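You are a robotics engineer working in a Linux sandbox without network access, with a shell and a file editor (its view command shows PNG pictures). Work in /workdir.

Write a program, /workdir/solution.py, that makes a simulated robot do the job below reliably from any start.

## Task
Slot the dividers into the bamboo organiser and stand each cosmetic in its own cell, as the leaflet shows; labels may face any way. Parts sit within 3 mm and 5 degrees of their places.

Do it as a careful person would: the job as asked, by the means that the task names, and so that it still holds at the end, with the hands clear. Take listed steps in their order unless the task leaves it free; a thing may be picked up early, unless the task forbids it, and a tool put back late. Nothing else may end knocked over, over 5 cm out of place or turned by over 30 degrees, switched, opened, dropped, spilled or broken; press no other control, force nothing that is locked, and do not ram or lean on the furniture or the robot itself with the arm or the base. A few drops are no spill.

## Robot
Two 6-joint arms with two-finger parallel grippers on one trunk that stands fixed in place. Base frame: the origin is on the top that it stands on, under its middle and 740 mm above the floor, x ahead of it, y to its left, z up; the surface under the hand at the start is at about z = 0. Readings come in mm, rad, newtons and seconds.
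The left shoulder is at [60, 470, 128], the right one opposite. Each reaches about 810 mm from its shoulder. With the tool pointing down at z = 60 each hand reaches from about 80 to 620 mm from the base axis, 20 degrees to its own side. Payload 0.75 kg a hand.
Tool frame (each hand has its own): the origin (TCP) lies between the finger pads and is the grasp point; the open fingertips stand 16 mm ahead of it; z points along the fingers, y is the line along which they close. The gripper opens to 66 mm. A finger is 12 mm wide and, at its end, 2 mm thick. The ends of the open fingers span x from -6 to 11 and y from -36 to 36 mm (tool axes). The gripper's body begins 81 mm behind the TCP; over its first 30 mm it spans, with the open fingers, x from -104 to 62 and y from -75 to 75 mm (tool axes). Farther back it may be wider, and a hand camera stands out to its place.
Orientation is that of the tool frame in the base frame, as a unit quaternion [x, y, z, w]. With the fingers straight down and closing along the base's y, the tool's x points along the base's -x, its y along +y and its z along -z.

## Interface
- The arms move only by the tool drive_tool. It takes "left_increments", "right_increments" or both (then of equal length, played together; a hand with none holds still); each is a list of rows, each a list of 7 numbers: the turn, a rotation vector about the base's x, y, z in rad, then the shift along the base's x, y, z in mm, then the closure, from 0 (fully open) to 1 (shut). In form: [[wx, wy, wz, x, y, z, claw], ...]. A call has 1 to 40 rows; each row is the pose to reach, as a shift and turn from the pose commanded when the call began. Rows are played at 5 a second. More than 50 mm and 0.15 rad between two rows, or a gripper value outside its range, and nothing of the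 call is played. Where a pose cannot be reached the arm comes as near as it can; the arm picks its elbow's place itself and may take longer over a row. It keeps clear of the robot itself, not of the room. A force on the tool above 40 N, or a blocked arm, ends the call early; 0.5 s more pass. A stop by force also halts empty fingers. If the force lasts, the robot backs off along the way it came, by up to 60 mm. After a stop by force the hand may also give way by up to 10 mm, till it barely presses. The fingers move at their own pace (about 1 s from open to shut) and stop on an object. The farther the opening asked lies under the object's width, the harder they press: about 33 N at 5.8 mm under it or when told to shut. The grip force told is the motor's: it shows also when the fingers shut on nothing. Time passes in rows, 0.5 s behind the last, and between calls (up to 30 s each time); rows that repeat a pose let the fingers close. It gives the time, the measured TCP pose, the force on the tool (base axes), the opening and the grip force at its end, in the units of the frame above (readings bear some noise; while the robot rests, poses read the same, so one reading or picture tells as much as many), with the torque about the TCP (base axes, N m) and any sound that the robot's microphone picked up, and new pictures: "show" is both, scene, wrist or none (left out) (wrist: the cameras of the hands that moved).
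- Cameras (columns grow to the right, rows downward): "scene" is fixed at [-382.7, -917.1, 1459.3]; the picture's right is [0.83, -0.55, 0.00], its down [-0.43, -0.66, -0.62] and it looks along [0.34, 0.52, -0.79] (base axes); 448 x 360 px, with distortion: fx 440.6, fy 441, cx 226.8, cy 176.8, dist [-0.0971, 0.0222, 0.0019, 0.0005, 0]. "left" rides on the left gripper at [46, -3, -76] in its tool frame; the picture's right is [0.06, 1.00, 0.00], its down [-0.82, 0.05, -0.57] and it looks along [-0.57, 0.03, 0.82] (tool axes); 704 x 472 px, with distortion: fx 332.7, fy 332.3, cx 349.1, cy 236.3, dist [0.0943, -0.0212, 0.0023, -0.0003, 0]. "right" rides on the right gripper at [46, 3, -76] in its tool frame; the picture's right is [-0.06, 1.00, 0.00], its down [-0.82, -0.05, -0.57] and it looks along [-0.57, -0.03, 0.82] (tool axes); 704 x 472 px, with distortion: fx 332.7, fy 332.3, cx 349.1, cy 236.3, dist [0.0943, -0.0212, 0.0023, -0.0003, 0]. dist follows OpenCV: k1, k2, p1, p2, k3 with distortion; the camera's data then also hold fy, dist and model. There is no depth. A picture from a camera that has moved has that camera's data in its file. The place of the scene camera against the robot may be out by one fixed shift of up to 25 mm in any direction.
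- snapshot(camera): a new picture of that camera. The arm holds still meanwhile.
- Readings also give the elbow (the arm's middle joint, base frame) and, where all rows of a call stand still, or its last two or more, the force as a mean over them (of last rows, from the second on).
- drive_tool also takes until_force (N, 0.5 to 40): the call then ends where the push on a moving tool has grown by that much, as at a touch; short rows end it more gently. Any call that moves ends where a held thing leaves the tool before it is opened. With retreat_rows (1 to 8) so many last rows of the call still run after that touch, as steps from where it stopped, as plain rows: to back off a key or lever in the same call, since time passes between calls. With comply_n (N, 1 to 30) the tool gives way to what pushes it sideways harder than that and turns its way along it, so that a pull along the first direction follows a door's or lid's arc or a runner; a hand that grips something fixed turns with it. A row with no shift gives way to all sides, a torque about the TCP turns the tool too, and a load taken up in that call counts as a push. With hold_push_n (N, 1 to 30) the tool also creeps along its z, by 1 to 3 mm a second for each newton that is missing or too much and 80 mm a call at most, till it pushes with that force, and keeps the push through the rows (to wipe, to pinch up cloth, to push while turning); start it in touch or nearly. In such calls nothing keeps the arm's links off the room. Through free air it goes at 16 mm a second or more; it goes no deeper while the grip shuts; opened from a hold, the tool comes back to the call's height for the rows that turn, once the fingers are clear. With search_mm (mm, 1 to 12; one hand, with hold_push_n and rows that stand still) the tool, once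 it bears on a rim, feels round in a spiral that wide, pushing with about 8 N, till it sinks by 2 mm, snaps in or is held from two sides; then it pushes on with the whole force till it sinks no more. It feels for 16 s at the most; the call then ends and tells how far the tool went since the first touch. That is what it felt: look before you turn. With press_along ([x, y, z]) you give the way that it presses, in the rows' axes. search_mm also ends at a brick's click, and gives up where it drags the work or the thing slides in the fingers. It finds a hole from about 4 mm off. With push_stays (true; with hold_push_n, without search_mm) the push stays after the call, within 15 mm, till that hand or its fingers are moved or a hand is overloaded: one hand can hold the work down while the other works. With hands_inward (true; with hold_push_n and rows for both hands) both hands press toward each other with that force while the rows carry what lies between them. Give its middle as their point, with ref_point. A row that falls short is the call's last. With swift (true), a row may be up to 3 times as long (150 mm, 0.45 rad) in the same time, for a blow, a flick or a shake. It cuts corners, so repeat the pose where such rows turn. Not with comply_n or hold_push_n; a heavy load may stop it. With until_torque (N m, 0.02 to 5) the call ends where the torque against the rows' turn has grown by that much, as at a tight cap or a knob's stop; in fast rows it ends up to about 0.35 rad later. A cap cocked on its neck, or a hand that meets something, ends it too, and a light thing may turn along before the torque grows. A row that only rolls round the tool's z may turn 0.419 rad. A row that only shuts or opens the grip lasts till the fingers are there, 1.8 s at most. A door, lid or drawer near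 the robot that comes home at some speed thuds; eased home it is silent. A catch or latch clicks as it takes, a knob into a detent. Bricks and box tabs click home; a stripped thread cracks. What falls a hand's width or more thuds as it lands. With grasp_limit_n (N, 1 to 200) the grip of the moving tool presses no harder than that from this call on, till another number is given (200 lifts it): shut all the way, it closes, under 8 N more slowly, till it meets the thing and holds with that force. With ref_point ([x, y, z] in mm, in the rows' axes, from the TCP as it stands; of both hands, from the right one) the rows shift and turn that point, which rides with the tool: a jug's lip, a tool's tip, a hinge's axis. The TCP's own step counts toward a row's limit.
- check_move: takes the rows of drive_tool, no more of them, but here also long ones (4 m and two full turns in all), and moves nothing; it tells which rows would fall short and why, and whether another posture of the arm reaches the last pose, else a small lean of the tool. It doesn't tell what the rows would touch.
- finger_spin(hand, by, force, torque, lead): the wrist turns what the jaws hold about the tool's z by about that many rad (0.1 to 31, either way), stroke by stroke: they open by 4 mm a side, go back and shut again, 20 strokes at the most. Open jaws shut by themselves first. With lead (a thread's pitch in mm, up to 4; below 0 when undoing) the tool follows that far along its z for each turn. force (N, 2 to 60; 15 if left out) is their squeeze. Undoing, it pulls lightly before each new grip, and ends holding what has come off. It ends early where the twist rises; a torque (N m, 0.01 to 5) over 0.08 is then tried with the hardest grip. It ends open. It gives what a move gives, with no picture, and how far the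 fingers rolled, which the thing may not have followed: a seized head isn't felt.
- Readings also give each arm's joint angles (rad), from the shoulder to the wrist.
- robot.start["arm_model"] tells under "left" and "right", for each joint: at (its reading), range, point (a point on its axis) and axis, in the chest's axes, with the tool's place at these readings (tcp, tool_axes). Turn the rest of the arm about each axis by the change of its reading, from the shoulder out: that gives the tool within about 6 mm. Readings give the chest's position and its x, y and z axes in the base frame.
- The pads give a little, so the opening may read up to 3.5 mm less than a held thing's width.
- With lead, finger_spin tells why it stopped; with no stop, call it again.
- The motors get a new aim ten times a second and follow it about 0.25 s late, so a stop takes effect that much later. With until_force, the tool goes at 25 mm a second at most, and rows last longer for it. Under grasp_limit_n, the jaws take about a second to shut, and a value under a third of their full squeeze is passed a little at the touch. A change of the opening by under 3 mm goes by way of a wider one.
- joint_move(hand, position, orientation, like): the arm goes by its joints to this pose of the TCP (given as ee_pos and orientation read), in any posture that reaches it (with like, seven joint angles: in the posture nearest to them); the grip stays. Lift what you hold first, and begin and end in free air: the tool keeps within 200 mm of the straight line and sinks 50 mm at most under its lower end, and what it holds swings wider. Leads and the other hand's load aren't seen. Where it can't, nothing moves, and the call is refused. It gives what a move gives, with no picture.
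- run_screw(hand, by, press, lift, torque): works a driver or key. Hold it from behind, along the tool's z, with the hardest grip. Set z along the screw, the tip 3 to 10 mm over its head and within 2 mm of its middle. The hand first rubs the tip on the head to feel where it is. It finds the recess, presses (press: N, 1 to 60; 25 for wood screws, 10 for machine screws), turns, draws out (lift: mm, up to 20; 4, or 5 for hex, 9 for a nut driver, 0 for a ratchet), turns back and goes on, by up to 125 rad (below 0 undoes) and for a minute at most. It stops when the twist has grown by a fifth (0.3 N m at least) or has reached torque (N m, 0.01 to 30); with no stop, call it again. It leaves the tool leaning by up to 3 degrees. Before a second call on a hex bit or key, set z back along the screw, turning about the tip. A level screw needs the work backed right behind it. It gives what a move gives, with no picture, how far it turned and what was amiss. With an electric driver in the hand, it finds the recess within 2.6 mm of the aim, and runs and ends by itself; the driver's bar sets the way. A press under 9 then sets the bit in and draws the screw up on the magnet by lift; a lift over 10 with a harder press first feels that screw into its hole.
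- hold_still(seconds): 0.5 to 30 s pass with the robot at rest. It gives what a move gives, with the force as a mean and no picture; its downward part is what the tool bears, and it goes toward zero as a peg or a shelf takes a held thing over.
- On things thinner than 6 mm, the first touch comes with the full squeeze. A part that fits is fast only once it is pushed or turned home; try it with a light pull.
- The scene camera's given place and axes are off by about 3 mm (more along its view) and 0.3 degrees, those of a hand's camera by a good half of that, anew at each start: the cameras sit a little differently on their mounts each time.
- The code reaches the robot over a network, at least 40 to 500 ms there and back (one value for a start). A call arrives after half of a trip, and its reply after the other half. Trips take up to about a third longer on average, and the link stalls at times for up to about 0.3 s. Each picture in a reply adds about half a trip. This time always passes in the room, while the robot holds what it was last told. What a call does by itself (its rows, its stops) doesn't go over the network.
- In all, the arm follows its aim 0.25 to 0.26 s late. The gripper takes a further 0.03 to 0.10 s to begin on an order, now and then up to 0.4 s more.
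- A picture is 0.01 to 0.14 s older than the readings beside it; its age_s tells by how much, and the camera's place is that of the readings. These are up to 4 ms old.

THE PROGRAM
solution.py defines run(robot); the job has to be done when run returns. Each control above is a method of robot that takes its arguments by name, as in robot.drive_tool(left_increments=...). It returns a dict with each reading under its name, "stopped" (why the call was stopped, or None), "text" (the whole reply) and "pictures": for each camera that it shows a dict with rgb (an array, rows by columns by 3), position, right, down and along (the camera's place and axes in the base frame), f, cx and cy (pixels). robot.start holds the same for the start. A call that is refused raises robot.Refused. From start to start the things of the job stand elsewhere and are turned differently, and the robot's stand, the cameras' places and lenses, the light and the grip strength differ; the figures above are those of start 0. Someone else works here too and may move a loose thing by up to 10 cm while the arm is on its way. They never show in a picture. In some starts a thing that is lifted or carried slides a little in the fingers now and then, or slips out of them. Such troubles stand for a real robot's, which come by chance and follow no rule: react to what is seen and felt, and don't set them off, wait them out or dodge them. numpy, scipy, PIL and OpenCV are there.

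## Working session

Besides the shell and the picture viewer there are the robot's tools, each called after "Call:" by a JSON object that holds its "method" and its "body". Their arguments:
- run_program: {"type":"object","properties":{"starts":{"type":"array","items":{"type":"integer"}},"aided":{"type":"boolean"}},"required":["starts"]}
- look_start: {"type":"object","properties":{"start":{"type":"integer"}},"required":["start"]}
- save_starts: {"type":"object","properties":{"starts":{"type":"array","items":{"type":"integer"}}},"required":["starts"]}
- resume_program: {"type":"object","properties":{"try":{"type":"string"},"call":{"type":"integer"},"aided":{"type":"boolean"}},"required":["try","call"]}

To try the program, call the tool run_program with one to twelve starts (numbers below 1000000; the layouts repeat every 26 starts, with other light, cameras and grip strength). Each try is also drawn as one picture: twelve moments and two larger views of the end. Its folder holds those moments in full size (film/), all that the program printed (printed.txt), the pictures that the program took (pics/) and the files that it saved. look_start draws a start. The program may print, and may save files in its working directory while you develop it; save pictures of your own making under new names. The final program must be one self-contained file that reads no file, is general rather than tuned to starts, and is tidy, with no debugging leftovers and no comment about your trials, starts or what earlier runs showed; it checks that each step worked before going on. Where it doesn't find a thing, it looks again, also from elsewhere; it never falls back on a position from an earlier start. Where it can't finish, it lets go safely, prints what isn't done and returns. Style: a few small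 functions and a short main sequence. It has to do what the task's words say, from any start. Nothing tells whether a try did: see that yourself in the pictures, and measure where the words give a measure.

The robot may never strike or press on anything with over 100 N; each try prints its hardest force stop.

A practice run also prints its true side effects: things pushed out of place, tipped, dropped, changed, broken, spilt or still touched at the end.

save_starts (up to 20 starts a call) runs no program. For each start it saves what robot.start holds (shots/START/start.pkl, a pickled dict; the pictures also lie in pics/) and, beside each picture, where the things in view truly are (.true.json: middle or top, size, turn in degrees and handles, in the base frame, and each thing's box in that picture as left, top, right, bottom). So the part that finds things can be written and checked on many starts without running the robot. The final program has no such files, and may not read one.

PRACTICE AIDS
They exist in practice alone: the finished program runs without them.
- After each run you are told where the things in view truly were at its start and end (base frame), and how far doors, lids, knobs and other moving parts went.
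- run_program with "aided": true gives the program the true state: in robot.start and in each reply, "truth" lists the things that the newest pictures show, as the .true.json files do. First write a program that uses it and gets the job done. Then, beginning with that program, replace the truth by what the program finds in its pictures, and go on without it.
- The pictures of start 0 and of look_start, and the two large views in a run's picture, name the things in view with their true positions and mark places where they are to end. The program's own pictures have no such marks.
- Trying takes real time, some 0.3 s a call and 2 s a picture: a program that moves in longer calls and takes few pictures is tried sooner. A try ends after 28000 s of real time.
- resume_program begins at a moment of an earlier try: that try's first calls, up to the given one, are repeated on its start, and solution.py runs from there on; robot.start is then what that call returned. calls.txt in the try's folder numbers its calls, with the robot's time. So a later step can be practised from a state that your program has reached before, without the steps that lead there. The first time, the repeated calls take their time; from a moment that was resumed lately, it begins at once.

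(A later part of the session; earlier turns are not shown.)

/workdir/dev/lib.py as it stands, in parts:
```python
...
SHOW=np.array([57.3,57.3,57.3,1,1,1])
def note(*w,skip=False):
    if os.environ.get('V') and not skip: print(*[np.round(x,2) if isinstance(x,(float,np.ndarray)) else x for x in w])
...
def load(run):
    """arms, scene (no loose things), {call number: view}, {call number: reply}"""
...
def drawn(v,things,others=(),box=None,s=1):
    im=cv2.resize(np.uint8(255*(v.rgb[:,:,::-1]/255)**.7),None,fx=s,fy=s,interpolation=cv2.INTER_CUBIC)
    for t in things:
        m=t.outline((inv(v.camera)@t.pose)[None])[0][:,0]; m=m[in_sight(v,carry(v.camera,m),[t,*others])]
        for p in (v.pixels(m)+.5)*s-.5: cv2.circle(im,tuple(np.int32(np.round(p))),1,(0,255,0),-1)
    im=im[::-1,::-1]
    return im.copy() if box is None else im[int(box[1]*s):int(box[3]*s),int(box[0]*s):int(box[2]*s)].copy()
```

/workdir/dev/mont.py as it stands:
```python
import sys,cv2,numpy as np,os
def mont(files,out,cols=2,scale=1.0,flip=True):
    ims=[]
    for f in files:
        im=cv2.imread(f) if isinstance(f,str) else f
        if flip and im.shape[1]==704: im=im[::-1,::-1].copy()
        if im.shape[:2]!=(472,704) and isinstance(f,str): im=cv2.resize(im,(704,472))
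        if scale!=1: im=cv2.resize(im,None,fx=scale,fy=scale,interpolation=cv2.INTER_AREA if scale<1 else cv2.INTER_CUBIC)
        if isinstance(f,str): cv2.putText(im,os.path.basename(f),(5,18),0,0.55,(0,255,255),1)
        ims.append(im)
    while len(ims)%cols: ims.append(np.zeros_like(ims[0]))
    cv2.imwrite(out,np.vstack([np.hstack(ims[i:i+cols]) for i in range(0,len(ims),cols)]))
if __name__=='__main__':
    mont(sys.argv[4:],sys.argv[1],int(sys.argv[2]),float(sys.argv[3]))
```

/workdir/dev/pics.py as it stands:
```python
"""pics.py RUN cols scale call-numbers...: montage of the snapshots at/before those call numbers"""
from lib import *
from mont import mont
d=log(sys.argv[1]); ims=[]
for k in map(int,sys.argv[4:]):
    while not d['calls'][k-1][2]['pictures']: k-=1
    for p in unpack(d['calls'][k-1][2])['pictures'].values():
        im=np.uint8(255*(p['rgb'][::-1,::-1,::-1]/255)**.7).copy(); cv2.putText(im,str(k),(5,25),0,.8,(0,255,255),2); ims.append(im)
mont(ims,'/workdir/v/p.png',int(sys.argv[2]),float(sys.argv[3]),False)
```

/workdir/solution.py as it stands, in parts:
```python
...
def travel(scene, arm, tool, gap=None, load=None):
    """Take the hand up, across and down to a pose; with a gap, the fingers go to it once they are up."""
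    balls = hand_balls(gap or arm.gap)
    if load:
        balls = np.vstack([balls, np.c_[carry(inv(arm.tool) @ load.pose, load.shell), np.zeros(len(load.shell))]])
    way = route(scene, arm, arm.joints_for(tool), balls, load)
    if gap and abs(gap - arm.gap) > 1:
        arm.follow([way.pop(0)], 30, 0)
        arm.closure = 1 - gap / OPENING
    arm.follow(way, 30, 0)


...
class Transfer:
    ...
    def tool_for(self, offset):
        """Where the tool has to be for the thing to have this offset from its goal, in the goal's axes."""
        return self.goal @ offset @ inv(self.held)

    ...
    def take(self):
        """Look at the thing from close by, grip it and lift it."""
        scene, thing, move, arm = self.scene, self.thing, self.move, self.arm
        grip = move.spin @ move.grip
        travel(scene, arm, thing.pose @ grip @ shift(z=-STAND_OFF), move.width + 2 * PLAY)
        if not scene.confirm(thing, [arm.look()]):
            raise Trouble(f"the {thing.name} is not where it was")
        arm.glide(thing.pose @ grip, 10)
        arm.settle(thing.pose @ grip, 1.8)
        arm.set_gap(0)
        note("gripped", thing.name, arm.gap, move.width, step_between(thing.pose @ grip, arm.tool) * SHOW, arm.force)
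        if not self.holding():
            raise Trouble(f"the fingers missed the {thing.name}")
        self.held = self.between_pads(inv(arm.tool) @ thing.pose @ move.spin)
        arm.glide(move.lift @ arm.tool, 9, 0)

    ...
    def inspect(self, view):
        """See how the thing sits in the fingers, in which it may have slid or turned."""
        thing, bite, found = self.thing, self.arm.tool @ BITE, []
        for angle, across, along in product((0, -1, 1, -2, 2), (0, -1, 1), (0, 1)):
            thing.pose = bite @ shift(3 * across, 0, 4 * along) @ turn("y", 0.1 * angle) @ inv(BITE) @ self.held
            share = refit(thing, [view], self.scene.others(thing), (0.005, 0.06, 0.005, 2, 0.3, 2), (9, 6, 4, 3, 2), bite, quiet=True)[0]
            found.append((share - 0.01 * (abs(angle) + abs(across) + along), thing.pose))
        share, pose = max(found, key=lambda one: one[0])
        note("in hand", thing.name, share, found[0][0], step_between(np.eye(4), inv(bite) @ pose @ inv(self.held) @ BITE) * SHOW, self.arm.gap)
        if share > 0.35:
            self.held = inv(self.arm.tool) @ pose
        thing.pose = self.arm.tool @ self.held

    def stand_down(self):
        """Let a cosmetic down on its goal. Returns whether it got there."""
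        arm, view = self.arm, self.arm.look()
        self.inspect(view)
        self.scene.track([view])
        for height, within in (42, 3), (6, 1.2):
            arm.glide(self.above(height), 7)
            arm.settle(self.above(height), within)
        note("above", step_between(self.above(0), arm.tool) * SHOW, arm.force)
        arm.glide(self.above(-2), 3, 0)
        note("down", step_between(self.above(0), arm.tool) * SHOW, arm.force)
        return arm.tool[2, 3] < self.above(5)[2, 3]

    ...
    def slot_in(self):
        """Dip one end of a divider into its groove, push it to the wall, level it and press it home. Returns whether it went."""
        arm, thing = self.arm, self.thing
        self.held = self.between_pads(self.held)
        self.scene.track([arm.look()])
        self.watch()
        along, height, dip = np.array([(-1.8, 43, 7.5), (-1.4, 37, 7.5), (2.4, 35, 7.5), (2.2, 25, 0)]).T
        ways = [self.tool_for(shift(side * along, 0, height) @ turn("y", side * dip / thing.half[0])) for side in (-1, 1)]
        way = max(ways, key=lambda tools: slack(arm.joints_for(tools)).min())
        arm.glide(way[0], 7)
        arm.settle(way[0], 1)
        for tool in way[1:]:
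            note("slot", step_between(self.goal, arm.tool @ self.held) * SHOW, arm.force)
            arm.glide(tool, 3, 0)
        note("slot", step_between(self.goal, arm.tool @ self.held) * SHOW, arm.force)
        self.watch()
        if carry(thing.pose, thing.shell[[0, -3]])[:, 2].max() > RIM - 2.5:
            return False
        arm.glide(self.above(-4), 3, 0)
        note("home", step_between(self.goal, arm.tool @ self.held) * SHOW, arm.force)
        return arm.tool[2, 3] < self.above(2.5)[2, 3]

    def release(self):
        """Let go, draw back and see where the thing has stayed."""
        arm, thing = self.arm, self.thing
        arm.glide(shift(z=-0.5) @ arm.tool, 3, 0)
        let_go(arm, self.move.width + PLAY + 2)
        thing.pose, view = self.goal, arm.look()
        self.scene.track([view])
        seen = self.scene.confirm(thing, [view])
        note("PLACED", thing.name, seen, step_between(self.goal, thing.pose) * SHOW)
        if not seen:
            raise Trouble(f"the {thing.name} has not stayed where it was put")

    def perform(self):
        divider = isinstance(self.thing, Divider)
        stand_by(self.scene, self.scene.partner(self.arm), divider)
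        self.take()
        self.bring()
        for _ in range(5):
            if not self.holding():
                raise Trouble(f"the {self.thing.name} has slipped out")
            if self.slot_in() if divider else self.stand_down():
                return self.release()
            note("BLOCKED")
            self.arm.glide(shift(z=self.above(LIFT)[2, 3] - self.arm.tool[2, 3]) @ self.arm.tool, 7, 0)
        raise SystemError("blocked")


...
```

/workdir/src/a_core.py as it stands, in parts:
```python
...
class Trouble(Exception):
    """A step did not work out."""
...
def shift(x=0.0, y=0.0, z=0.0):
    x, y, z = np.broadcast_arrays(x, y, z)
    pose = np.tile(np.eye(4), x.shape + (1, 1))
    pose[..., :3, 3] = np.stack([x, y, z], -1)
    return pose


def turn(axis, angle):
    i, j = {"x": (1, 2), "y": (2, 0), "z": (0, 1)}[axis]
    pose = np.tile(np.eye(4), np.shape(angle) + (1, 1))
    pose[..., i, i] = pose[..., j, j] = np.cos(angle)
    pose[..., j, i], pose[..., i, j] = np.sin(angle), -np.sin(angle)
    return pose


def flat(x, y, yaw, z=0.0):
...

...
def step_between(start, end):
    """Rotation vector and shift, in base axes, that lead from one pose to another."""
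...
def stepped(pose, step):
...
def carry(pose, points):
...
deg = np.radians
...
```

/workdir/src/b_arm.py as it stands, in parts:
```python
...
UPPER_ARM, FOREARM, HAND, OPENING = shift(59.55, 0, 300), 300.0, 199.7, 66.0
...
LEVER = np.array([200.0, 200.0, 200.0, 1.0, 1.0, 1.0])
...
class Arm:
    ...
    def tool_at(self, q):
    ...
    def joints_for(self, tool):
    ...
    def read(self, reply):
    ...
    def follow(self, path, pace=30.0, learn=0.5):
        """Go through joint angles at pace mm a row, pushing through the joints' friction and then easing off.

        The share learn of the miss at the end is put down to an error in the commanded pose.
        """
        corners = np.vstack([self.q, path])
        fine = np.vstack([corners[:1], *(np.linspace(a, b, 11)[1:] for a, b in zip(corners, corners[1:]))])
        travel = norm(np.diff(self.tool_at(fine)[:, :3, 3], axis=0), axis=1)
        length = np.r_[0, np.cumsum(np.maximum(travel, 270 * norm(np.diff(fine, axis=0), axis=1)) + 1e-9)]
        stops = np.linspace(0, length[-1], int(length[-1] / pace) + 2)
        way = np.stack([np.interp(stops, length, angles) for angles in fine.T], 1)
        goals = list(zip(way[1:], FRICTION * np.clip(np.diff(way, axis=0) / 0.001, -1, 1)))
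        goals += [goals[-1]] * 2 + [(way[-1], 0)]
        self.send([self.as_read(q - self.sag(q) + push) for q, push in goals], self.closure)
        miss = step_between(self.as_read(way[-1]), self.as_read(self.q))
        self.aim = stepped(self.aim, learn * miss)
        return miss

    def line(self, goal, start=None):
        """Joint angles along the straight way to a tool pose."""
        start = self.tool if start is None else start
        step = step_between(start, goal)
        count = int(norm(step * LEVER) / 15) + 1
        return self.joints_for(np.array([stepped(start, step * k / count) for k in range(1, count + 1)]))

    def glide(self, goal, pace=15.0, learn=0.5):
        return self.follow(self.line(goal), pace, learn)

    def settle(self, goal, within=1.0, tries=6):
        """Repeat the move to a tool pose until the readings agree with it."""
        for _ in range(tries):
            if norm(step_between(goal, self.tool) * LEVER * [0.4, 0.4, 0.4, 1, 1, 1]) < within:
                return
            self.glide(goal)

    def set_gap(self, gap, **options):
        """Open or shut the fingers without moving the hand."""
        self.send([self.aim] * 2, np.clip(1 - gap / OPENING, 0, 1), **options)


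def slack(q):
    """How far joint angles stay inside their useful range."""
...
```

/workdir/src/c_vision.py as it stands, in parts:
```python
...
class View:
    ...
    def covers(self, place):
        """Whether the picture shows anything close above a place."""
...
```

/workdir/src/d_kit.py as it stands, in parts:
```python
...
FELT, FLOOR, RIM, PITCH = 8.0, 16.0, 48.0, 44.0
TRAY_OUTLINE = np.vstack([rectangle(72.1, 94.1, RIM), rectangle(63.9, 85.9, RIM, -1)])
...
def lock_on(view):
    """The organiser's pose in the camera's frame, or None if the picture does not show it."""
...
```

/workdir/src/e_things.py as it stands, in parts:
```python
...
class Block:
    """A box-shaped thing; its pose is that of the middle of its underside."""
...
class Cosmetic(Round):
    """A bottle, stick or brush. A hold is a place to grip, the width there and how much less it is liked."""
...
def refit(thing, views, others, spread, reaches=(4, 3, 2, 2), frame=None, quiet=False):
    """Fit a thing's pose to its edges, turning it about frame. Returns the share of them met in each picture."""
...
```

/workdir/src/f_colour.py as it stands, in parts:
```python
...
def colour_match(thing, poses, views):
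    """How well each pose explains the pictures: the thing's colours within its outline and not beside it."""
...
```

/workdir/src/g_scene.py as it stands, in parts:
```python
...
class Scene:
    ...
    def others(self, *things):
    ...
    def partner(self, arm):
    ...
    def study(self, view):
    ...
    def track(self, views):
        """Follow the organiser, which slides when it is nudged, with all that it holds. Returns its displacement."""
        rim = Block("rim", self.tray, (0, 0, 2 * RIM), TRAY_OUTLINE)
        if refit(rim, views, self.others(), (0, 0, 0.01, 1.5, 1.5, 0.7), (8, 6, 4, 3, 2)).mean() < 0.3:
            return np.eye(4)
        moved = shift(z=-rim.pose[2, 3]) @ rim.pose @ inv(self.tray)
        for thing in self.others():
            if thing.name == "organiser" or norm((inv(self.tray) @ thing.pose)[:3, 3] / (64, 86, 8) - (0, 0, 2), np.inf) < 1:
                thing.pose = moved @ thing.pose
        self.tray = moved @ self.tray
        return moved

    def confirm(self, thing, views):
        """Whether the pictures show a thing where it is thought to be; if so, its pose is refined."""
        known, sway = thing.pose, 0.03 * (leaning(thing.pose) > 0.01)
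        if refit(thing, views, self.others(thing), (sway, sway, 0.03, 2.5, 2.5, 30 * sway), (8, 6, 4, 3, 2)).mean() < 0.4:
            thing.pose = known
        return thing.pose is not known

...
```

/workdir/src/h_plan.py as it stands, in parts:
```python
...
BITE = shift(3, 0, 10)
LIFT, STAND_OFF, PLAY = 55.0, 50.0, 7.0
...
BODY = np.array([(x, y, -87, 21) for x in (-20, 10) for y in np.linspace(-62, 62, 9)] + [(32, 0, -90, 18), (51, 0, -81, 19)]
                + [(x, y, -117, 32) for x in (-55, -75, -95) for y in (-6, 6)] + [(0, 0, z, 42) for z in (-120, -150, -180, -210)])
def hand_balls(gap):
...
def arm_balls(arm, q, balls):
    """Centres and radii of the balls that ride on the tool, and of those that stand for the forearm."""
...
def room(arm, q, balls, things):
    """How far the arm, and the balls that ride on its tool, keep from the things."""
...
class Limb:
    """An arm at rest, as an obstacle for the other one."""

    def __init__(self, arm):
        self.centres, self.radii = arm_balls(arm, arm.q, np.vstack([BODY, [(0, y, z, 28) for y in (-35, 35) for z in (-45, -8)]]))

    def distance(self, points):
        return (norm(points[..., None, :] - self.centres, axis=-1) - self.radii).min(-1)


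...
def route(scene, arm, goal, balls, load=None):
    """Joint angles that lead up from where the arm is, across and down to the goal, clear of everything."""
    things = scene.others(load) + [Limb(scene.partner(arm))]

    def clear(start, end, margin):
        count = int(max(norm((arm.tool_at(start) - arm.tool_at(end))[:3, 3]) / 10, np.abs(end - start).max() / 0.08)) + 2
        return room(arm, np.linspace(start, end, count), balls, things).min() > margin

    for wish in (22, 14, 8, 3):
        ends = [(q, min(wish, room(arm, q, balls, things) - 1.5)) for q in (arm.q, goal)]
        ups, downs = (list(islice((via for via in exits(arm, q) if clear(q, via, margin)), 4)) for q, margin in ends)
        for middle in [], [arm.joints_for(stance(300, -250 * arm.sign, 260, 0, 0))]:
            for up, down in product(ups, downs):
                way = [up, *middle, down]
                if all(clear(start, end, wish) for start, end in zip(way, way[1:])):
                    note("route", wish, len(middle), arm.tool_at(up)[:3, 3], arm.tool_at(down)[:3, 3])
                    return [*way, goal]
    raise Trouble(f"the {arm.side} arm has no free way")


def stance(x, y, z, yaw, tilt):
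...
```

```bash
cd /workdir; for s in 0 3 5 7; do echo == $s; grep -v "refit\|route\|pin \|in hand" runs/015_start$s/notes.txt | grep -B4 -A1 "BLOCKED" | grep -v "^--" | cut -c1-110 | sed 's/  */ /g' | head -62; done; grep -c "home" runs/015_start*/notes.txt
```

```text
== 0
[55] slot [-5.08 -0.13 0.04 0.51 -1.65 37.64] [ 1.4 -2.9 -1. ]
[56] slot [-5.67 -0.3 -0.26 -0.35 -0.8 37.7 ] [-0.5 -0.4 -1.2]
[57] slot [-0.71 -0.02 -0.1 -0.58 0.13 28.77] [ 2.6 -5.7 1.4]
[58] watched [-0.92 -0.03 0.22 -0.42 -1.18 28.35]
[58] BLOCKED
[61] watched [-2.2 0.2 -0.92 -2.42 -0.36 57.68]
[127] slot [-0.03 -6.85 0.18 -1.32 0.59 34.14] [-2.4 6.4 -2.1]
[128] slot [-0.32 -0.33 -0.04 -1.6 -1. 26.79] [-0.1 1.9 -1.2]
[129] watched [-0.3 0.51 0.02 -0.94 -1.03 25.03]
[130] home [-1.68 -0.65 -0.11 1.25 -3.64 16.03] [-0.8 0.9 15.4]
[130] BLOCKED
[133] watched [-1.8 -0.18 -0.24 0.01 -6.12 55.33]
[136] slot [ 0.35 -6.52 0.32 0.52 1.75 37.28] [ 0.7 -1.6 -2. ]
[137] slot [-0. -6.74 0.32 -1.38 0.7 37.09] [ 0.5 2.1 -2.4]
[138] slot [-0.08 -0.46 0.23 -1.14 0.93 29.9 ] [-5.6 12.2 -1.2]
[139] watched [-0.04 -0.72 0.37 0.81 1. 28.96]
[139] BLOCKED
[142] watched [-0.21 -0.64 0.06 -1.71 -0.87 56.21]
[199] slot [-0.14 -6.91 0.23 2.26 -0.57 39.38] [1.1 0.4 2.9]
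[200] slot [ 0.07 -6.99 0.23 -0.99 0.67 37.87] [ 0.9 -0.7 0.9]
[201] slot [ 0.01 -0.35 0.23 -0.7 2.28 25.83] [-1. 3.1 -2.7]
[202] watched [ 0.06 -3.4 0.24 0.8 2.38 27.76]
[202] BLOCKED
[205] watched [-0. -0.62 0.05 -1.66 1.39 53.06]
== 3
[108] slot [ 0.06 -6.69 0.09 -2.36 -0.25 33.86] [ 2.2 -4.3 -0.2]
[109] slot [-0.24 -0.21 -0.13 -2.56 -1.44 25.78] [ 4. -7.4 1.1]
[110] watched [-0.23 0.23 -0.2 -2.78 -1.52 25.17]
[111] home [-1.11 -0.71 -0.19 -0.22 -3.12 12.5 ] [-2.6 3. 13.9]
[111] BLOCKED
[114] watched [-0.92 2.1 -0.26 -2.27 -1.78 59.6 ]
[188] slot [-0.11 -6.78 0.08 -0.47 0.49 34.67] [ 0.2 -0.9 -2.8]
[189] slot [-0.15 -0.12 -0.03 -0.75 -0.91 26.95] [ 1. -1.2 -0.4]
[190] watched [-0.06 -0.03 0.04 -0.21 -0.91 26.77]
[191] home [-1.41 -0.8 0.05 2.45 -4.01 12.57] [ 0.9 -1.2 14.1]
[191] BLOCKED
[194] watched [-1.61 0.09 -0.15 -0.04 -4.52 61.1 ]
[407] slot [-0.54 -7.03 -0.06 -1.39 -0.56 36.38] [ 1.3 -1.2 -1. ]
[408] slot [-0.15 -0.34 -0.15 -1.58 -1.38 26.48] [ 3.4 -4.1 -1. ]
[409] watched [-0.08 -0.24 0.02 -0.93 -1.31 26.31]
[410] home [-1.24 -1.01 -0.33 1.29 -3. 12.22] [-2.7 3.2 12.5]
[410] BLOCKED
[413] watched [-1.55 -3.88 -0.71 0.02 -2.9 60.01]
== 5
== 7
[51] slot [-4.81 0.16 -0.21 -1.17 -0.29 35.22] [-0.4 3.3 -1.8]
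[52] slot [-5.25 -0.11 -0.4 -1.11 0.08 35.48] [-0.4 -0.4 -1.2]
[53] slot [-0.26 -0.02 -0.21 -0.33 0.4 26.23] [-0.8 1.5 -1. ]
[54] watched [-2.73 0.01 -0.47 -0.31 0.79 26.69]
[54] BLOCKED
[57] watched [-2.91 0.06 -0.77 -0.7 0.7 56.63]
runs/015_start0/notes.txt:6
runs/015_start3/notes.txt:23
runs/015_start5/notes.txt:8
runs/015_start7/notes.txt:19
```

```bash
cd /workdir; python - <<'E'
import re
def sub(f,a,b):
    s=open(f).read(); assert s.count(a)==1,(f,a,s.count(a)); open(f,'w').write(s.replace(a,b))
# arm
sub('src/b_arm.py','''        self.aim = stepped(self.aim, learn * miss)
        return miss
''','''        self.aim = stepped(self.aim, learn * miss * min(1, 4 / norm(miss * LEVER)))
''')
sub('src/b_arm.py','''        return self.follow(self.line(goal), pace, learn)

    def settle(self, goal, within=1.0, tries=6):
        """Repeat the move to a tool pose until the readings agree with it."""
        for _ in range(tries):
            if norm(step_between(goal, self.tool) * LEVER * [0.4, 0.4, 0.4, 1, 1, 1]) < within:
                return
            self.glide(goal)
''','''        self.follow(self.line(goal), pace, learn)

    def settle(self, goal, within, tip=np.eye(4), depth=1.8):
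        """Bring the tip of what the hand holds to where the goal has it. The wrist, which sticks least, does the fine work."""
        for _ in range(7):
            miss = step_between(self.tool @ tip, goal @ tip)
            if abs(miss[5]) > depth or norm(miss[3:5]) > 3.5 or norm(miss[:3]) > 0.03:
                self.glide(goal)
            elif norm(miss[3:5]) > within:
                weights, turns = np.array([25, 25, 80, 1, 1, 0.3]), np.eye(6)[3:]
                slopes = np.array([step_between(self.tool @ tip, near @ tip) for near in self.tool_at(self.q + 1e-4 * turns)]) / 1e-4
                self.follow([self.q + np.linalg.lstsq((slopes * weights).T, miss * weights, rcond=None)[0] @ turns])
            else:
                return
''')
sub('src/b_arm.py','''    def line(self, goal, start=None):
        """Joint angles along the straight way to a tool pose."""
        start = self.tool if start is None else start
        step = step_between(start, goal)
        count = int(norm(step * LEVER) / 15) + 1
        return self.joints_for(np.array([stepped(start, step * k / count) for k in range(1, count + 1)]))

    def glide(self, goal, pace=15.0, learn=0.5):
        self.follow(self.line(goal), pace, learn)
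''','''    def glide(self, goal, pace=15.0, learn=0.5):
        """Go straight to a tool pose."""
        step = step_between(self.tool, goal)
        count = int(norm(step * LEVER) / 15) + 1
        self.follow(self.joints_for(np.array([stepped(self.tool, step * k / count) for k in range(1, count + 1)])), pace, learn)
''')
# scene
sub('src/g_scene.py','''        rim = Block("rim", self.tray, (0, 0, 2 * RIM), TRAY_OUTLINE)
        if refit(rim, views, self.others(), (0, 0, 0.01, 1.5, 1.5, 0.7), (8, 6, 4, 3, 2)).mean() < 0.3:
            return np.eye(4)
        moved = shift(z=-rim.pose[2, 3]) @ rim.pose @ inv(self.tray)
        for thing in self.others():
            if thing.name == "organiser" or norm((inv(self.tray) @ thing.pose)[:3, 3] / (64, 86, 8) - (0, 0, 2), np.inf) < 1:
                thing.pose = moved @ thing.pose
        self.tray = moved @ self.tray
        return moved
''','''        def fit(pose, hiding):
            rim = Block("rim", flat(*pose[:2, 3], np.arctan2(pose[1, 0], pose[0, 0])), (0, 0, 2 * RIM), TRAY_OUTLINE)
            return refit(rim, views, hiding, (0, 0, 0.01, 1.5, 1.5, 0.7), (8, 6, 4, 3, 2)).mean(), rim.pose

        found = [fit(self.tray, self.others())]
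        for view in views:
            if max(share for share, _ in found) < 0.7 and view.covers(self.tray[:3, 3]) and (pose := lock_on(view)) is not None:
                found.append(fit(view.camera @ pose, []))
        share, pose = max(found, key=lambda one: one[0])
        moved = shift(z=-pose[2, 3]) @ pose @ inv(self.tray) if share > 0.45 else np.eye(4)
        for thing in self.others():
            if thing.name == "organiser" or self.contains(thing.pose):
                thing.pose = moved @ thing.pose
        self.tray = moved @ self.tray
        return moved

    def contains(self, pose):
        """Whether a thing with this pose stands in the organiser."""
        return (np.abs((inv(self.tray) @ pose)[:3, 3] - (0, 0, FLOOR)) < (64, 86, 7)).all()
''')
# plan
sub('src/h_plan.py','''    """An arm at rest, as an obstacle for the other one."""

    def __init__(self, arm):
        self.centres, self.radii = arm_balls(arm, arm.q, np.vstack([BODY, [(0, y, z, 28) for y in (-35, 35) for z in (-45, -8)]]))
''','''    """An arm as an obstacle for the other one."""

    def __init__(self, arm, q):
        self.centres, self.radii = arm_balls(arm, q, np.vstack([BODY, [(0, y, z, 28) for y in (-35, 35) for z in (-45, -8)]]))
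''')
sub('src/h_plan.py','''    things = scene.others(load) + [Limb(scene.partner(arm))]
''','''    things = scene.others(load) + [Limb(scene.partner(arm), scene.partner(arm).q)]
''')
open('src/h_plan.py','a').write('''

def vantage(scene, arm, target, tools):
    """Where a hand's camera sees a target from the side while the other hand works at the tool poses; None if nowhere."""
    yaws = deg(50 * arm.sign + np.array(sorted(range(-170, 181, 10), key=abs)))
    stances = flat(*target[:2, 3], yaws) @ stance(-250, 0, 180, 0, -16)
    q, worker = arm.joints_for(stances), scene.partner(arm)
    free = np.minimum(room(arm, q, hand_balls(OPENING), scene.others()) - 20,
                      room(arm, q, hand_balls(OPENING), [Limb(worker, angles) for angles in worker.joints_for(np.array(tools))]) - 45)
    return next(iter(stances[(slack(q) > 0.05) & (free > 0)]), None)
''')
E
cat > src/i_handle.py <<'E'
# ---------------------------------------------------------------- handling

def travel(scene, arm, tool, gap=None, load=None):
    """Take the hand up, across and down to a pose; with a gap, the fingers go to it once they are up."""
    balls = hand_balls(gap or arm.gap)
    if load:
        balls = np.vstack([balls, np.c_[carry(inv(arm.tool) @ load.pose, load.shell), np.zeros(len(load.shell))]])
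    way = route(scene, arm, arm.joints_for(tool), balls, load)
    if gap and abs(gap - arm.gap) > 1:
        arm.follow([way.pop(0)], 30, 0)
        arm.closure = 1 - gap / OPENING
    arm.follow(way, 30, 0)


def parking(arm):
    return stance(390, -370 * arm.sign, 280, 0, 0)


def stand_by(scene, arm, rest):
    """Take an idle hand to a pose, unless it is there."""
    if norm(step_between(rest, arm.tool) * LEVER) > 30:
        travel(scene, arm, rest, OPENING)


class Transfer:
    """One hand taking one thing to the goal of a move, while the other hand watches.

    held is the thing's pose in the tool's frame.
    """

    def __init__(self, scene, thing, move):
        self.scene, self.thing, self.move, self.arm, self.helper = scene, thing, move, move.arm, scene.partner(move.arm)
        self.seat, self.held, self.source = inv(scene.tray) @ move.goal, inv(move.grip), thing.pose @ move.spin @ move.grip

    @property
    def goal(self):
        return self.scene.tray @ self.seat

    def tool_for(self, offset):
        """Where the tool has to be for the thing to have this offset from its goal, in the goal's axes."""
        return self.goal @ offset @ inv(self.held)

    def above(self, height):
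        return shift(z=height) @ self.tool_for(np.eye(4))

    def height(self):
        return self.arm.tool[2, 3] - self.above(0)[2, 3]

    def holding(self):
        return self.arm.closure == 1 and max(self.move.width - 6, 1.5) < self.arm.gap < self.move.width + 3

    def make_way(self):
        """Park the other hand if it is near the way that this one has to go."""
        arm, helper, ends = self.arm, self.helper, np.array([self.source, self.above(0)])
        low, high = arm.joints_for(ends), arm.joints_for(shift(z=LIFT + 40) @ ends)
        way = np.vstack([low, np.linspace(arm.q, high[0], 12), np.linspace(*high, 12)])
        if room(arm, way, hand_balls(OPENING), [Limb(helper, helper.q)]).min() < 60:
            stand_by(self.scene, helper, parking(helper))

    def take(self):
        """Look at the thing from close by, grip it and lift it."""
        scene, thing, move, arm = self.scene, self.thing, self.move, self.arm
        travel(scene, arm, self.source @ shift(z=-STAND_OFF), move.width + 2 * PLAY)
        if not scene.confirm(thing, [arm.look()], 0.3):
            raise Trouble(f"the {thing.name} is not where it was")
        self.source = thing.pose @ move.spin @ move.grip
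        arm.glide(self.source, 10)
        arm.settle(self.source, 1.3, BITE, 2.5)
        arm.set_gap(0)
        note("gripped", thing.name, arm.gap, move.width, step_between(self.source, arm.tool) * SHOW, arm.force)
        if not self.holding():
            raise Trouble(f"the fingers missed the {thing.name}")
        self.held = stepped(self.held, step_between(self.held, inv(arm.tool) @ thing.pose @ move.spin) * [0, 1, 0, 1, 0, 1])
        arm.glide(move.lift @ arm.tool, 9, 0)

    def bring(self):
        """Carry the thing to above its goal, and the other hand to where it sees it."""
        scene, thing, arm = self.scene, self.thing, self.arm
        thing.pose = arm.tool @ self.held
        travel(scene, arm, self.above(LIFT), load=thing)
        thing.pose = arm.tool @ self.held
        rest = vantage(scene, self.helper, scene.tray if scene.contains(self.goal) else self.goal, [arm.tool, self.above(0)])
        if rest is not None:
            stand_by(scene, self.helper, rest)

    def look(self):
        """Pictures from both hands, matched on the organiser. A hand sees its own divider edge-on, which misleads."""
        side, own = self.helper.look(), self.arm.look()
        self.scene.track([side])
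        side.camera = self.scene.track([own]) @ side.camera
        return [side] if isinstance(self.thing, Divider) else [side, own]

    def inspect(self):
        """See how the thing sits in the fingers, in which it may have slid or turned."""
        thing, found = self.thing, []
        thing.pose, views, bite = self.arm.tool @ self.held, self.look(), self.arm.tool @ BITE
        for angle, across, along in product((0, -1, 1, -2, 2), (0, -1, 1), (0, 1)):
            thing.pose = bite @ shift(3 * across, 0, 4 * along) @ turn("y", 0.1 * angle) @ inv(BITE) @ self.held
            shares = refit(thing, views, self.scene.others(thing), (0.005, 0.06, 0.005, 2, 0.3, 2), (9, 6, 4, 3, 2), bite, quiet=True)
            found.append((shares.mean() - 0.01 * (abs(angle) + abs(across) + along), thing.pose, shares))
        share, pose, shares = max(found, key=lambda one: one[0])
        note("in hand", thing.name, shares, found[0][0], step_between(np.eye(4), inv(bite) @ pose @ inv(self.held) @ BITE) * SHOW, self.arm.gap)
        if share > 0.3:
            self.held = inv(self.arm.tool) @ pose
        thing.pose = self.arm.tool @ self.held
        self.report("watched")

    def report(self, word):
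        note(word, step_between(self.goal, self.arm.tool @ self.held) * SHOW, self.arm.force)

    def stand_down(self):
        """Let a cosmetic down on its goal. Returns whether it got there."""
        stages = [(44, 1.5, 3), (27, 2.5, 5)] * self.scene.contains(self.goal) + [(2.2, 0.8, 1.6)]
        for height, within, depth in stages:
            self.arm.glide(self.above(height), 6)
            self.report("down")
            if self.height() > height + 7:
                return False
            self.arm.settle(self.above(height), within, self.held, depth)
        self.report("settled")
        return self.height() < 6

    def slot_in(self):
        """Dip one end of a divider into its groove, push it to the wall, level it and press it home. Returns whether it went."""
        arm, thing = self.arm, self.thing
        along, height, dip = np.array([(-1.8, 43, 7.5), (-1.4, 36.5, 7.5), (2.4, 35, 7.5), (2.2, 24, 0)]).T
        ways = [self.tool_for(shift(side * along, 0, height) @ turn("y", side * dip / thing.half[0])) for side in (-1, 1)]
        way = max(ways, key=lambda tools: slack(arm.joints_for(tools)).min())
        arm.glide(way[0], 7)
        arm.settle(way[0], 0.7, self.held, 1.3)
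        for tool in way[1:]:
            self.report("slot")
            arm.glide(tool, 3, 0)
        self.report("slot")
        self.inspect()
        if carry(thing.pose, thing.shell[[0, -3]])[:, 2].max() > RIM - 1.5:
            return False
        arm.glide(self.above(20), 3, 0)
        self.report("lower")
        arm.settle(self.above(20), 0.8, self.held, 4)
        self.report("trimmed")
        arm.glide(self.above(-4), 3, 0)
        self.report("home")
        return self.height() < 2.5

    def release(self):
        """Let go, draw back and see where the thing has stayed."""
        let_go(self.arm, self.move.width + PLAY + 2)
        self.thing.pose = self.goal
        seen = self.scene.confirm(self.thing, self.look())
        note("PLACED", self.thing.name, seen, step_between(self.goal, self.thing.pose) * SHOW)
        if not seen:
            raise Trouble(f"the {self.thing.name} has not stayed where it was put")

    def perform(self):
        self.make_way()
        self.take()
        self.bring()
        for _ in range(6):
            if not self.holding():
                raise Trouble(f"the {self.thing.name} has slipped out")
            self.inspect()
            if self.slot_in() if isinstance(self.thing, Divider) else self.stand_down():
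                return self.release()
            note("BLOCKED")
            self.arm.glide(shift(z=LIFT - self.height()) @ self.arm.tool, 7, 0)
        raise SystemError("blocked")


def let_go(arm, gap):
    arm.set_gap(gap)
    arm.glide(arm.tool @ shift(z=-STAND_OFF), 9, 0)
E
python - <<'E'
def sub(f,a,b):
    s=open(f).read(); assert s.count(a)==1,(f,a,s.count(a)); open(f,'w').write(s.replace(a,b))
sub('/workdir/src/g_scene.py','def confirm(self, thing, views):','def confirm(self, thing, views, enough=0.35):')
sub('/workdir/src/g_scene.py','(8, 6, 4, 3, 2)).mean() < 0.4:','(8, 6, 4, 3, 2)).mean() < enough:')
E
cd dev; cat > y2.py <<'E'
from lib import *
import re,lib
# shares of the close look, at the right place and at wrong ones
for run in sys.argv[1:]:
    arms,S,V,R=load(run); N=open(f'/workdir/runs/{run}/notes.txt').read().splitlines()
    for k,l in enumerate(N):
        m=re.match(r'\[(\d+)\] MOVE (.*) (left|right) \S+ \[(.*?)\] \[(.*?)\] \[(.*?)\]',l)
        if m and 'divider' not in m[2]:
            n=min([c for c in V if c>int(m[1])],default=None)
            if n is None: continue
            t=Cosmetic(m[2]); p=shift(*map(float,m[4].split())); out=[]
            for reaches in (8,6,4,3,2),:
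                t.pose=p; good=refit(t,[V[n]],S.fixtures,(0,0,.03,2.5,2.5,0),reaches)[0]; bad=[]
                for r in 12,20,35:
                  b=[]
                  for a in range(0,360,45):
                    t.pose=shift(r*np.cos(deg(a)),r*np.sin(deg(a)))@p; s=refit(t,[V[n]],S.fixtures,(0,0,.03,2.5,2.5,0),reaches)[0]
                    if norm((t.pose-p)[:2,3])>5: b.append(s)
                  bad.append(max(b,default=0))
                out+=[good,*bad]
            print(run,n,m[2],np.array(out))
E
export OMP_NUM_THREADS=1 OPENBLAS_NUM_THREADS=1; python y2.py 015_start0 015_start3 015_start5 015_start7; cd ..; grep -h "refit rim" runs/015_start*/notes.txt | grep -o "\[[0-9.]*\]$" | tr -d '[]' | sort -n | awk '{a[NR]=$1} END{print NR, a[1],a[2],a[3],a[5],a[int(NR*.05)],a[int(NR*.2)],a[int(NR/2)]}'
```

```text
015_start0 226 primer [0.89 0.34 0.29 0.25]
015_start0 246 face mist [0.81 0.28 0.36 0.23]
015_start0 269 lip gloss [0.36 0.29 0.28 0.17]
015_start0 310 lip gloss [0.32 0.32 0.33 0.18]
015_start0 351 primer [0.75 0.41 0.33 0.38]
015_start0 369 lip gloss [0.37 0.29 0.2  0.19]
015_start0 410 lip gloss [0.39 0.24 0.3  0.16]
015_start0 428 kabuki brush [0.66 0.25 0.18 0.17]
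015_start0 449 red lipstick [0.67 0.3  0.27 0.07]
015_start0 467 red lipstick [0.72 0.29 0.39 0.31]
015_start0 486 pink lipstick [0.74 0.28 0.5  0.24]
015_start3 544 primer [0.8  0.48 0.33 0.3 ]
015_start3 562 primer [0.67 0.48 0.37 0.35]
015_start3 579 face mist [0.84 0.37 0.31 0.43]
015_start3 597 lip gloss [0.51 0.27 0.26 0.33]
015_start3 617 kabuki brush [0.39 0.18 0.17 0.23]
015_start3 658 kabuki brush [0.53 0.19 0.09 0.34]
015_start3 715 kabuki brush [0.51 0.19 0.2  0.33]
015_start3 738 red lipstick [0.85 0.32 0.3  0.18]
015_start3 807 red lipstick [0.75 0.28 0.4  0.34]
015_start3 826 pink lipstick [0.79 0.36 0.42 0.45]
015_start5 255 primer [0.81 0.57 0.38 0.33]
015_start7 495 primer [0.82 0.33 0.2  0.28]
015_start7 516 face mist [0.83 0.35 0.32 0.28]
015_start7 534 lip gloss [0.49 0.22 0.38 0.2 ]
015_start7 557 kabuki brush [0.54 0.27 0.23 0.26]
015_start7 573 red lipstick [0.7  0.75 0.49 0.29]
015_start7 590 red lipstick [0.64 0.28 0.32 0.32]
015_start7 645 primer [0.67 0.47 0.43 0.41]
015_start7 665 lip gloss [0.57 0.35 0.39 0.4 ]
015_start7 685 kabuki brush [0.49 0.26 0.23 0.32]
015_start7 701 kabuki brush [0.6  0.32 0.28 0.25]
015_start7 719 red lipstick [0.46 0.67 0.45 0.37]
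289 0.21 0.48 0.5 0.53 0.62 0.72 0.81
```

```bash
cd /workdir/dev; export OMP_NUM_THREADS=1 OPENBLAS_NUM_THREADS=1; cat > y3.py <<'E'
from lib import *
import re,lib
from mont import mont
ims=[]
for run,call in [('015_start0',269),('015_start0',369),('015_start3',597),('015_start7',534),('015_start3',617),('015_start7',685)]:
    arms,S,V,R=load(run); N=open(f'/workdir/runs/{run}/notes.txt').read().splitlines()
    for k,l in enumerate(N):
        m=re.match(r'\[(\d+)\] MOVE (.*) (left|right) \S+ \[(.*?)\] \[(.*?)\] \[(.*?)\]',l)
        if m and min([c for c in V if c>int(m[1])],default=None)==call:
            t=Cosmetic(m[2]); t.pose=shift(*map(float,m[4].split())); print(refit(t,[V[call]],S.fixtures,(0,0,.03,2.5,2.5,0),(8,6,4,3,2)))
            ims.append(drawn(V[call],[t],S.fixtures,(280,230,440,440),3))
mont(ims,'/workdir/v/p.png',3,1,False)
E
python y3.py
```

```text
[0.36]
[0.37]
[0.51]
[0.49]
[0.39]
[0.49]
```

View /workdir/v/p.png

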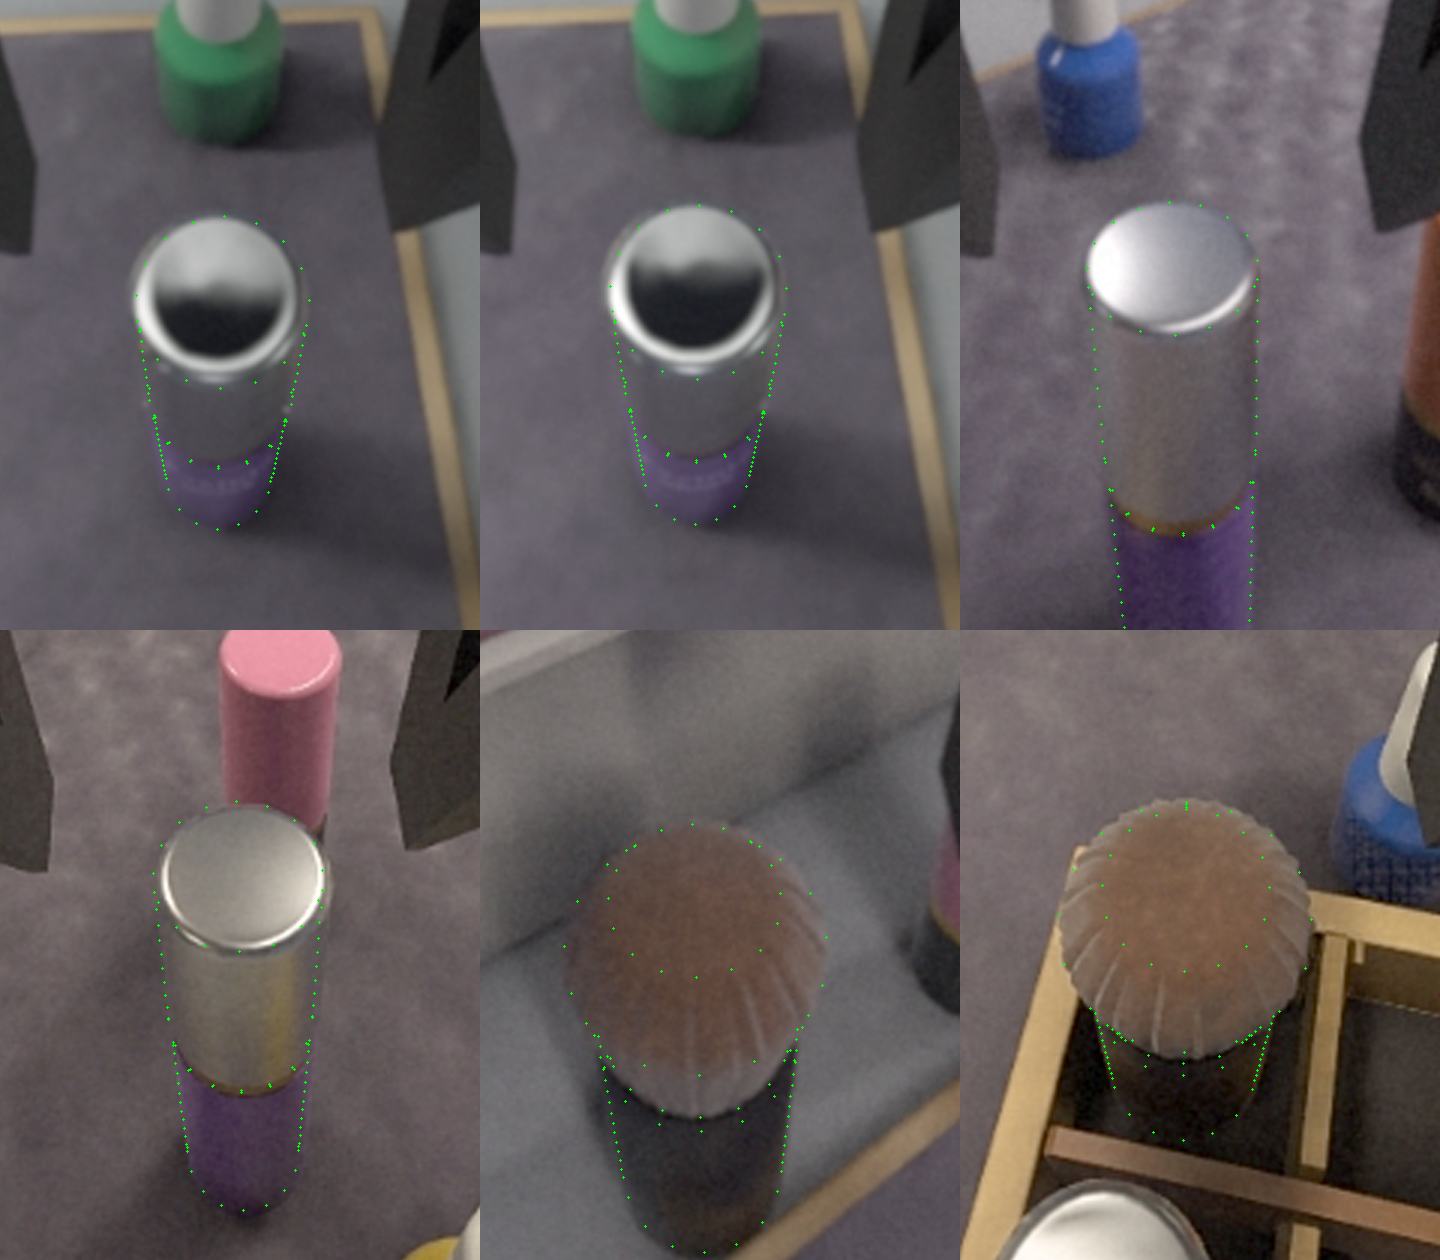

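```bash
cd /workdir/dev; export OMP_NUM_THREADS=1 OPENBLAS_NUM_THREADS=1; cat > y2.py <<'E'
from lib import *
import re,lib
# shares of the close look, at the right place and at wrong ones
for run in sys.argv[1:]:
    arms,S,V,R=load(run); N=open(f'/workdir/runs/{run}/notes.txt').read().splitlines()
    for k,l in enumerate(N):
        m=re.match(r'\[(\d+)\] MOVE (.*) (left|right) \S+ \[(.*?)\] \[(.*?)\] \[(.*?)\]',l)
        if m and 'divider' not in m[2]:
            n=min([c for c in V if c>int(m[1])],default=None)
            if n is None: continue
            t=Cosmetic(m[2]); p=shift(*map(float,m[4].split())); out=[]; v=S.study(V[n])
            def sc(): return refit(t,[v],S.fixtures,(0,0,.03,2.5,2.5,0),(8,6,4,3,2))[0], colour_match(t,t.pose[None],[v])[0]
            t.pose=p; out+=sc(); p=t.pose
            for r in 12,20,35,70:
                b=[(0,0)]
                for a in range(0,360,45):
                    t.pose=shift(r*np.cos(deg(a)),r*np.sin(deg(a)))@p; s=sc()
                    if norm((t.pose-p)[:2,3])>5: b.append(s)
                out+=max(b,key=sum)
            o=np.array(out).reshape(-1,2); print(run[4:],n,m[2][:6],o[0],o.sum(1))
E
python y2.py 015_start0 015_start3 015_start5 015_start7
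```

```text
start0 226 primer [0.89 0.54] [1.42 0.96 0.7  0.25 0.11]
start0 246 face m [0.81 0.34] [1.15 0.59 0.45 0.32 0.16]
start0 269 lip gl [0.36 0.24] [0.6  0.49 0.4  0.27 0.22]
start0 310 lip gl [0.32 0.24] [0.56 0.55 0.47 0.25 0.2 ]
start0 351 primer [0.75 0.29] [1.04 0.61 0.54 0.41 0.43]
start0 369 lip gl [0.37 0.2 ] [0.57 0.49 0.28 0.26 0.19]
start0 410 lip gl [0.39 0.23] [0.62 0.46 0.43 0.28 0.19]
start0 428 kabuki [0.66 0.44] [1.1  0.68 0.43 0.21 0.33]
start0 449 red li [0.67 0.56] [1.23 0.69 0.24 0.08 0.18]
start0 467 red li [0.72 0.47] [1.19 0.55 0.3  0.39 0.42]
start0 486 pink l [0.74 0.57] [1.31 0.74 0.43 0.24 0.37]
start3 544 primer [0.8  0.45] [1.26 0.96 0.64 0.39 0.4 ]
start3 562 primer [0.67 0.37] [1.04 0.86 0.58 0.31 0.25]
start3 579 face m [0.84 0.38] [1.22 0.81 0.59 0.4  0.2 ]
start3 597 lip gl [0.51 0.39] [0.9  0.45 0.31 0.39 0.46]
start3 617 kabuki [0.39 0.46] [0.85 0.44 0.38 0.36 0.23]
start3 658 kabuki [0.53 0.5 ] [1.03 0.54 0.29 0.3  0.15]
start3 715 kabuki [0.51 0.42] [0.92 0.54 0.53 0.3  0.24]
start3 738 red li [0.85 0.32] [1.17 0.7  0.59 0.36 0.47]
start3 807 red li [0.75 0.48] [1.23 0.65 0.35 0.3  0.52]
start3 826 pink l [0.79 0.65] [1.44 0.84 0.44 0.37 0.22]
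start5 255 primer [0.81 0.1 ] [0.91 0.69 0.52 0.32 0.65]
start7 495 primer [0.82 0.53] [1.35 0.85 0.54 0.27 0.24]
start7 516 face m [0.83 0.19] [1.02 0.55 0.4  0.34 0.49]
start7 534 lip gl [0.49 0.39] [0.88 0.48 0.42 0.21 0.47]
start7 557 kabuki [0.54 0.41] [0.95 0.67 0.4  0.26 0.29]
start7 573 red li [0.7  0.12] [0.82 1.11 0.58 0.36 0.41]
start7 590 red li [0.64 0.39] [1.03 0.65 0.34 0.29 0.15]
start7 645 primer [0.67 0.28] [0.96 0.67 0.57 0.47 0.48]
start7 665 lip gl [0.57 0.15] [0.72 0.58 0.65 0.45 0.36]
start7 685 kabuki [0.49 0.47] [0.96 0.56 0.39 0.35 0.41]
start7 701 kabuki [0.6  0.54] [1.15 0.57 0.49 0.38 0.44]
start7 719 red li [0.46 0.41] [0.87 0.71 0.52 0.34 0.22]
```

```bash
cd /workdir; awk -F'[][]' '($2>566 && $2<606) || ($2>712 && $2<742)' runs/015_start7/notes.txt | grep -v "route\|refit rim"| cut -c1-170 | sed 's/  */ /g'; cd dev;  export OMP_NUM_THREADS=1 OPENBLAS_NUM_THREADS=1; python pics.py 015_start7 3 0.7 573 579 587 590 596 604
```

```text
[570] refit kabuki brush [ 0. 0. -0. 0.93 -0.18 0. ] [0. 0. 1.72 0.1 0.15 0. ] [0.44]
[570] PLACED kabuki brush True [ 0. 0. -0. 0.93 -0.18 0. ]
[570] MOVE red lipstick left 37.62 [456.7 -2.04 8. ] [298.25 122.27 16. ] [ 0. 20. 20.]
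[573] refit red lipstick [ 0. 0. -0. -0.35 -0.27 0. ] [0. 0. 1.72 0.13 0.14 0. ] [0.61]
[575] gripped red lipstick 20.80 21.60 [ 0.64 0.15 -0.26 0.58 -0.15 0.55] [-3.1 1.9 0.1]
[579] in hand red lipstick 0.92 0.92 [ 0.03 -0.32 0.01 0.64 -0.04 -2.17] 20.80
[582] above [ 0.06 0.07 -0.07 -0.46 0.43 6.06] [ 0.6 -0.7 -0.7]
[583] down [-0.29 -0.21 0.22 0.1 -0.98 2.35] [-2.3 2.3 -0.8]
[587] refit red lipstick [ 0. -0. -0. -0.97 -2.63 -0. ] [0. 0. 1.72 0.16 0.14 0. ] [0.48]
[587] PLACED red lipstick True [ 0. -0. -0. -0.97 -2.63 -0. ]
[587] MOVE red lipstick left 39.66 [297.18 119.55 16. ] [298.15 122.18 16. ] [0. 0. 0.]
[590] refit red lipstick [-0. -0. 0. 1.45 -0.09 0. ] [0. 0. 1.72 0.13 0.09 0. ] [0.66]
[592] gripped red lipstick 20.80 21.60 [-0.32 -0.15 -0.11 -1.24 -1.11 1.55] [-2.3 2.2 -0.1]
[595] in hand red lipstick 0.68 0.56 [ 0.14 -11.53 -0.01 4.33 -0.33 3.15] 20.80
[599] above [ 0.13 0.14 0.02 -0.14 0.37 5.15] [-1.4 2.5 -2.2]
[600] down [-0.3 -0.33 0.03 1.86 -2.19 -1.37] [ 3. -5.3 1. ]
[604] refit red lipstick [-0. -0. 0. -0.66 0.87 0. ] [0. 0. 1.72 0.23 0.37 0. ] [0.07]
[604] PLACED red lipstick False [ 0. -0. -0. 0. -0. 0.]
[604] TROUBLE the red lipstick has not stayed where it was put
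[714] refit kabuki brush [-0. 0. -0. 0.87 0.89 0. ] [0. 0. 1.72 0.08 0.09 0. ] [0.59]
[714] PLACED kabuki brush True [-0. 0. -0. 0.87 0.89 0. ]
[714] MOVE red lipstick left 39.41 [300.79 110.77 17.31] [298.03 121.96 16. ] [ 6.2 7.25 10. ]
[719] refit red lipstick [ 0.65 -0.47 -0.01 -0.39 0.2 0.12] [0.22 0.27 1.71 0.15 0.1 0.8 ] [0.67]
[722] gripped red lipstick 21.10 21.60 [-0.09 -0.3 -0.2 0.91 0.16 1.24] [0.4 0.9 0.3]
[725] in hand red lipstick 0.76 0.48 [ 0.35 -14.07 0.1 -4.75 0.09 -0.19] 21.10
[733] above [ 0.46 0.24 -0.43 -1.99 0.22 2.44] [-7. -0.8 7. ]
[734] down [-0.24 0.01 0.33 -2.6 -1.06 0.83] [-10.6 1.5 16.2]
[738] refit red lipstick [ 0. -0. -0. 1.16 2.1 0. ] [0. 0. 1.72 0.19 0.17 0. ] [0.28]
[738] PLACED red lipstick False [0. 0. 0. 0. 0. 0.]
[738] TROUBLE the red lipstick has not stayed where it was put
```

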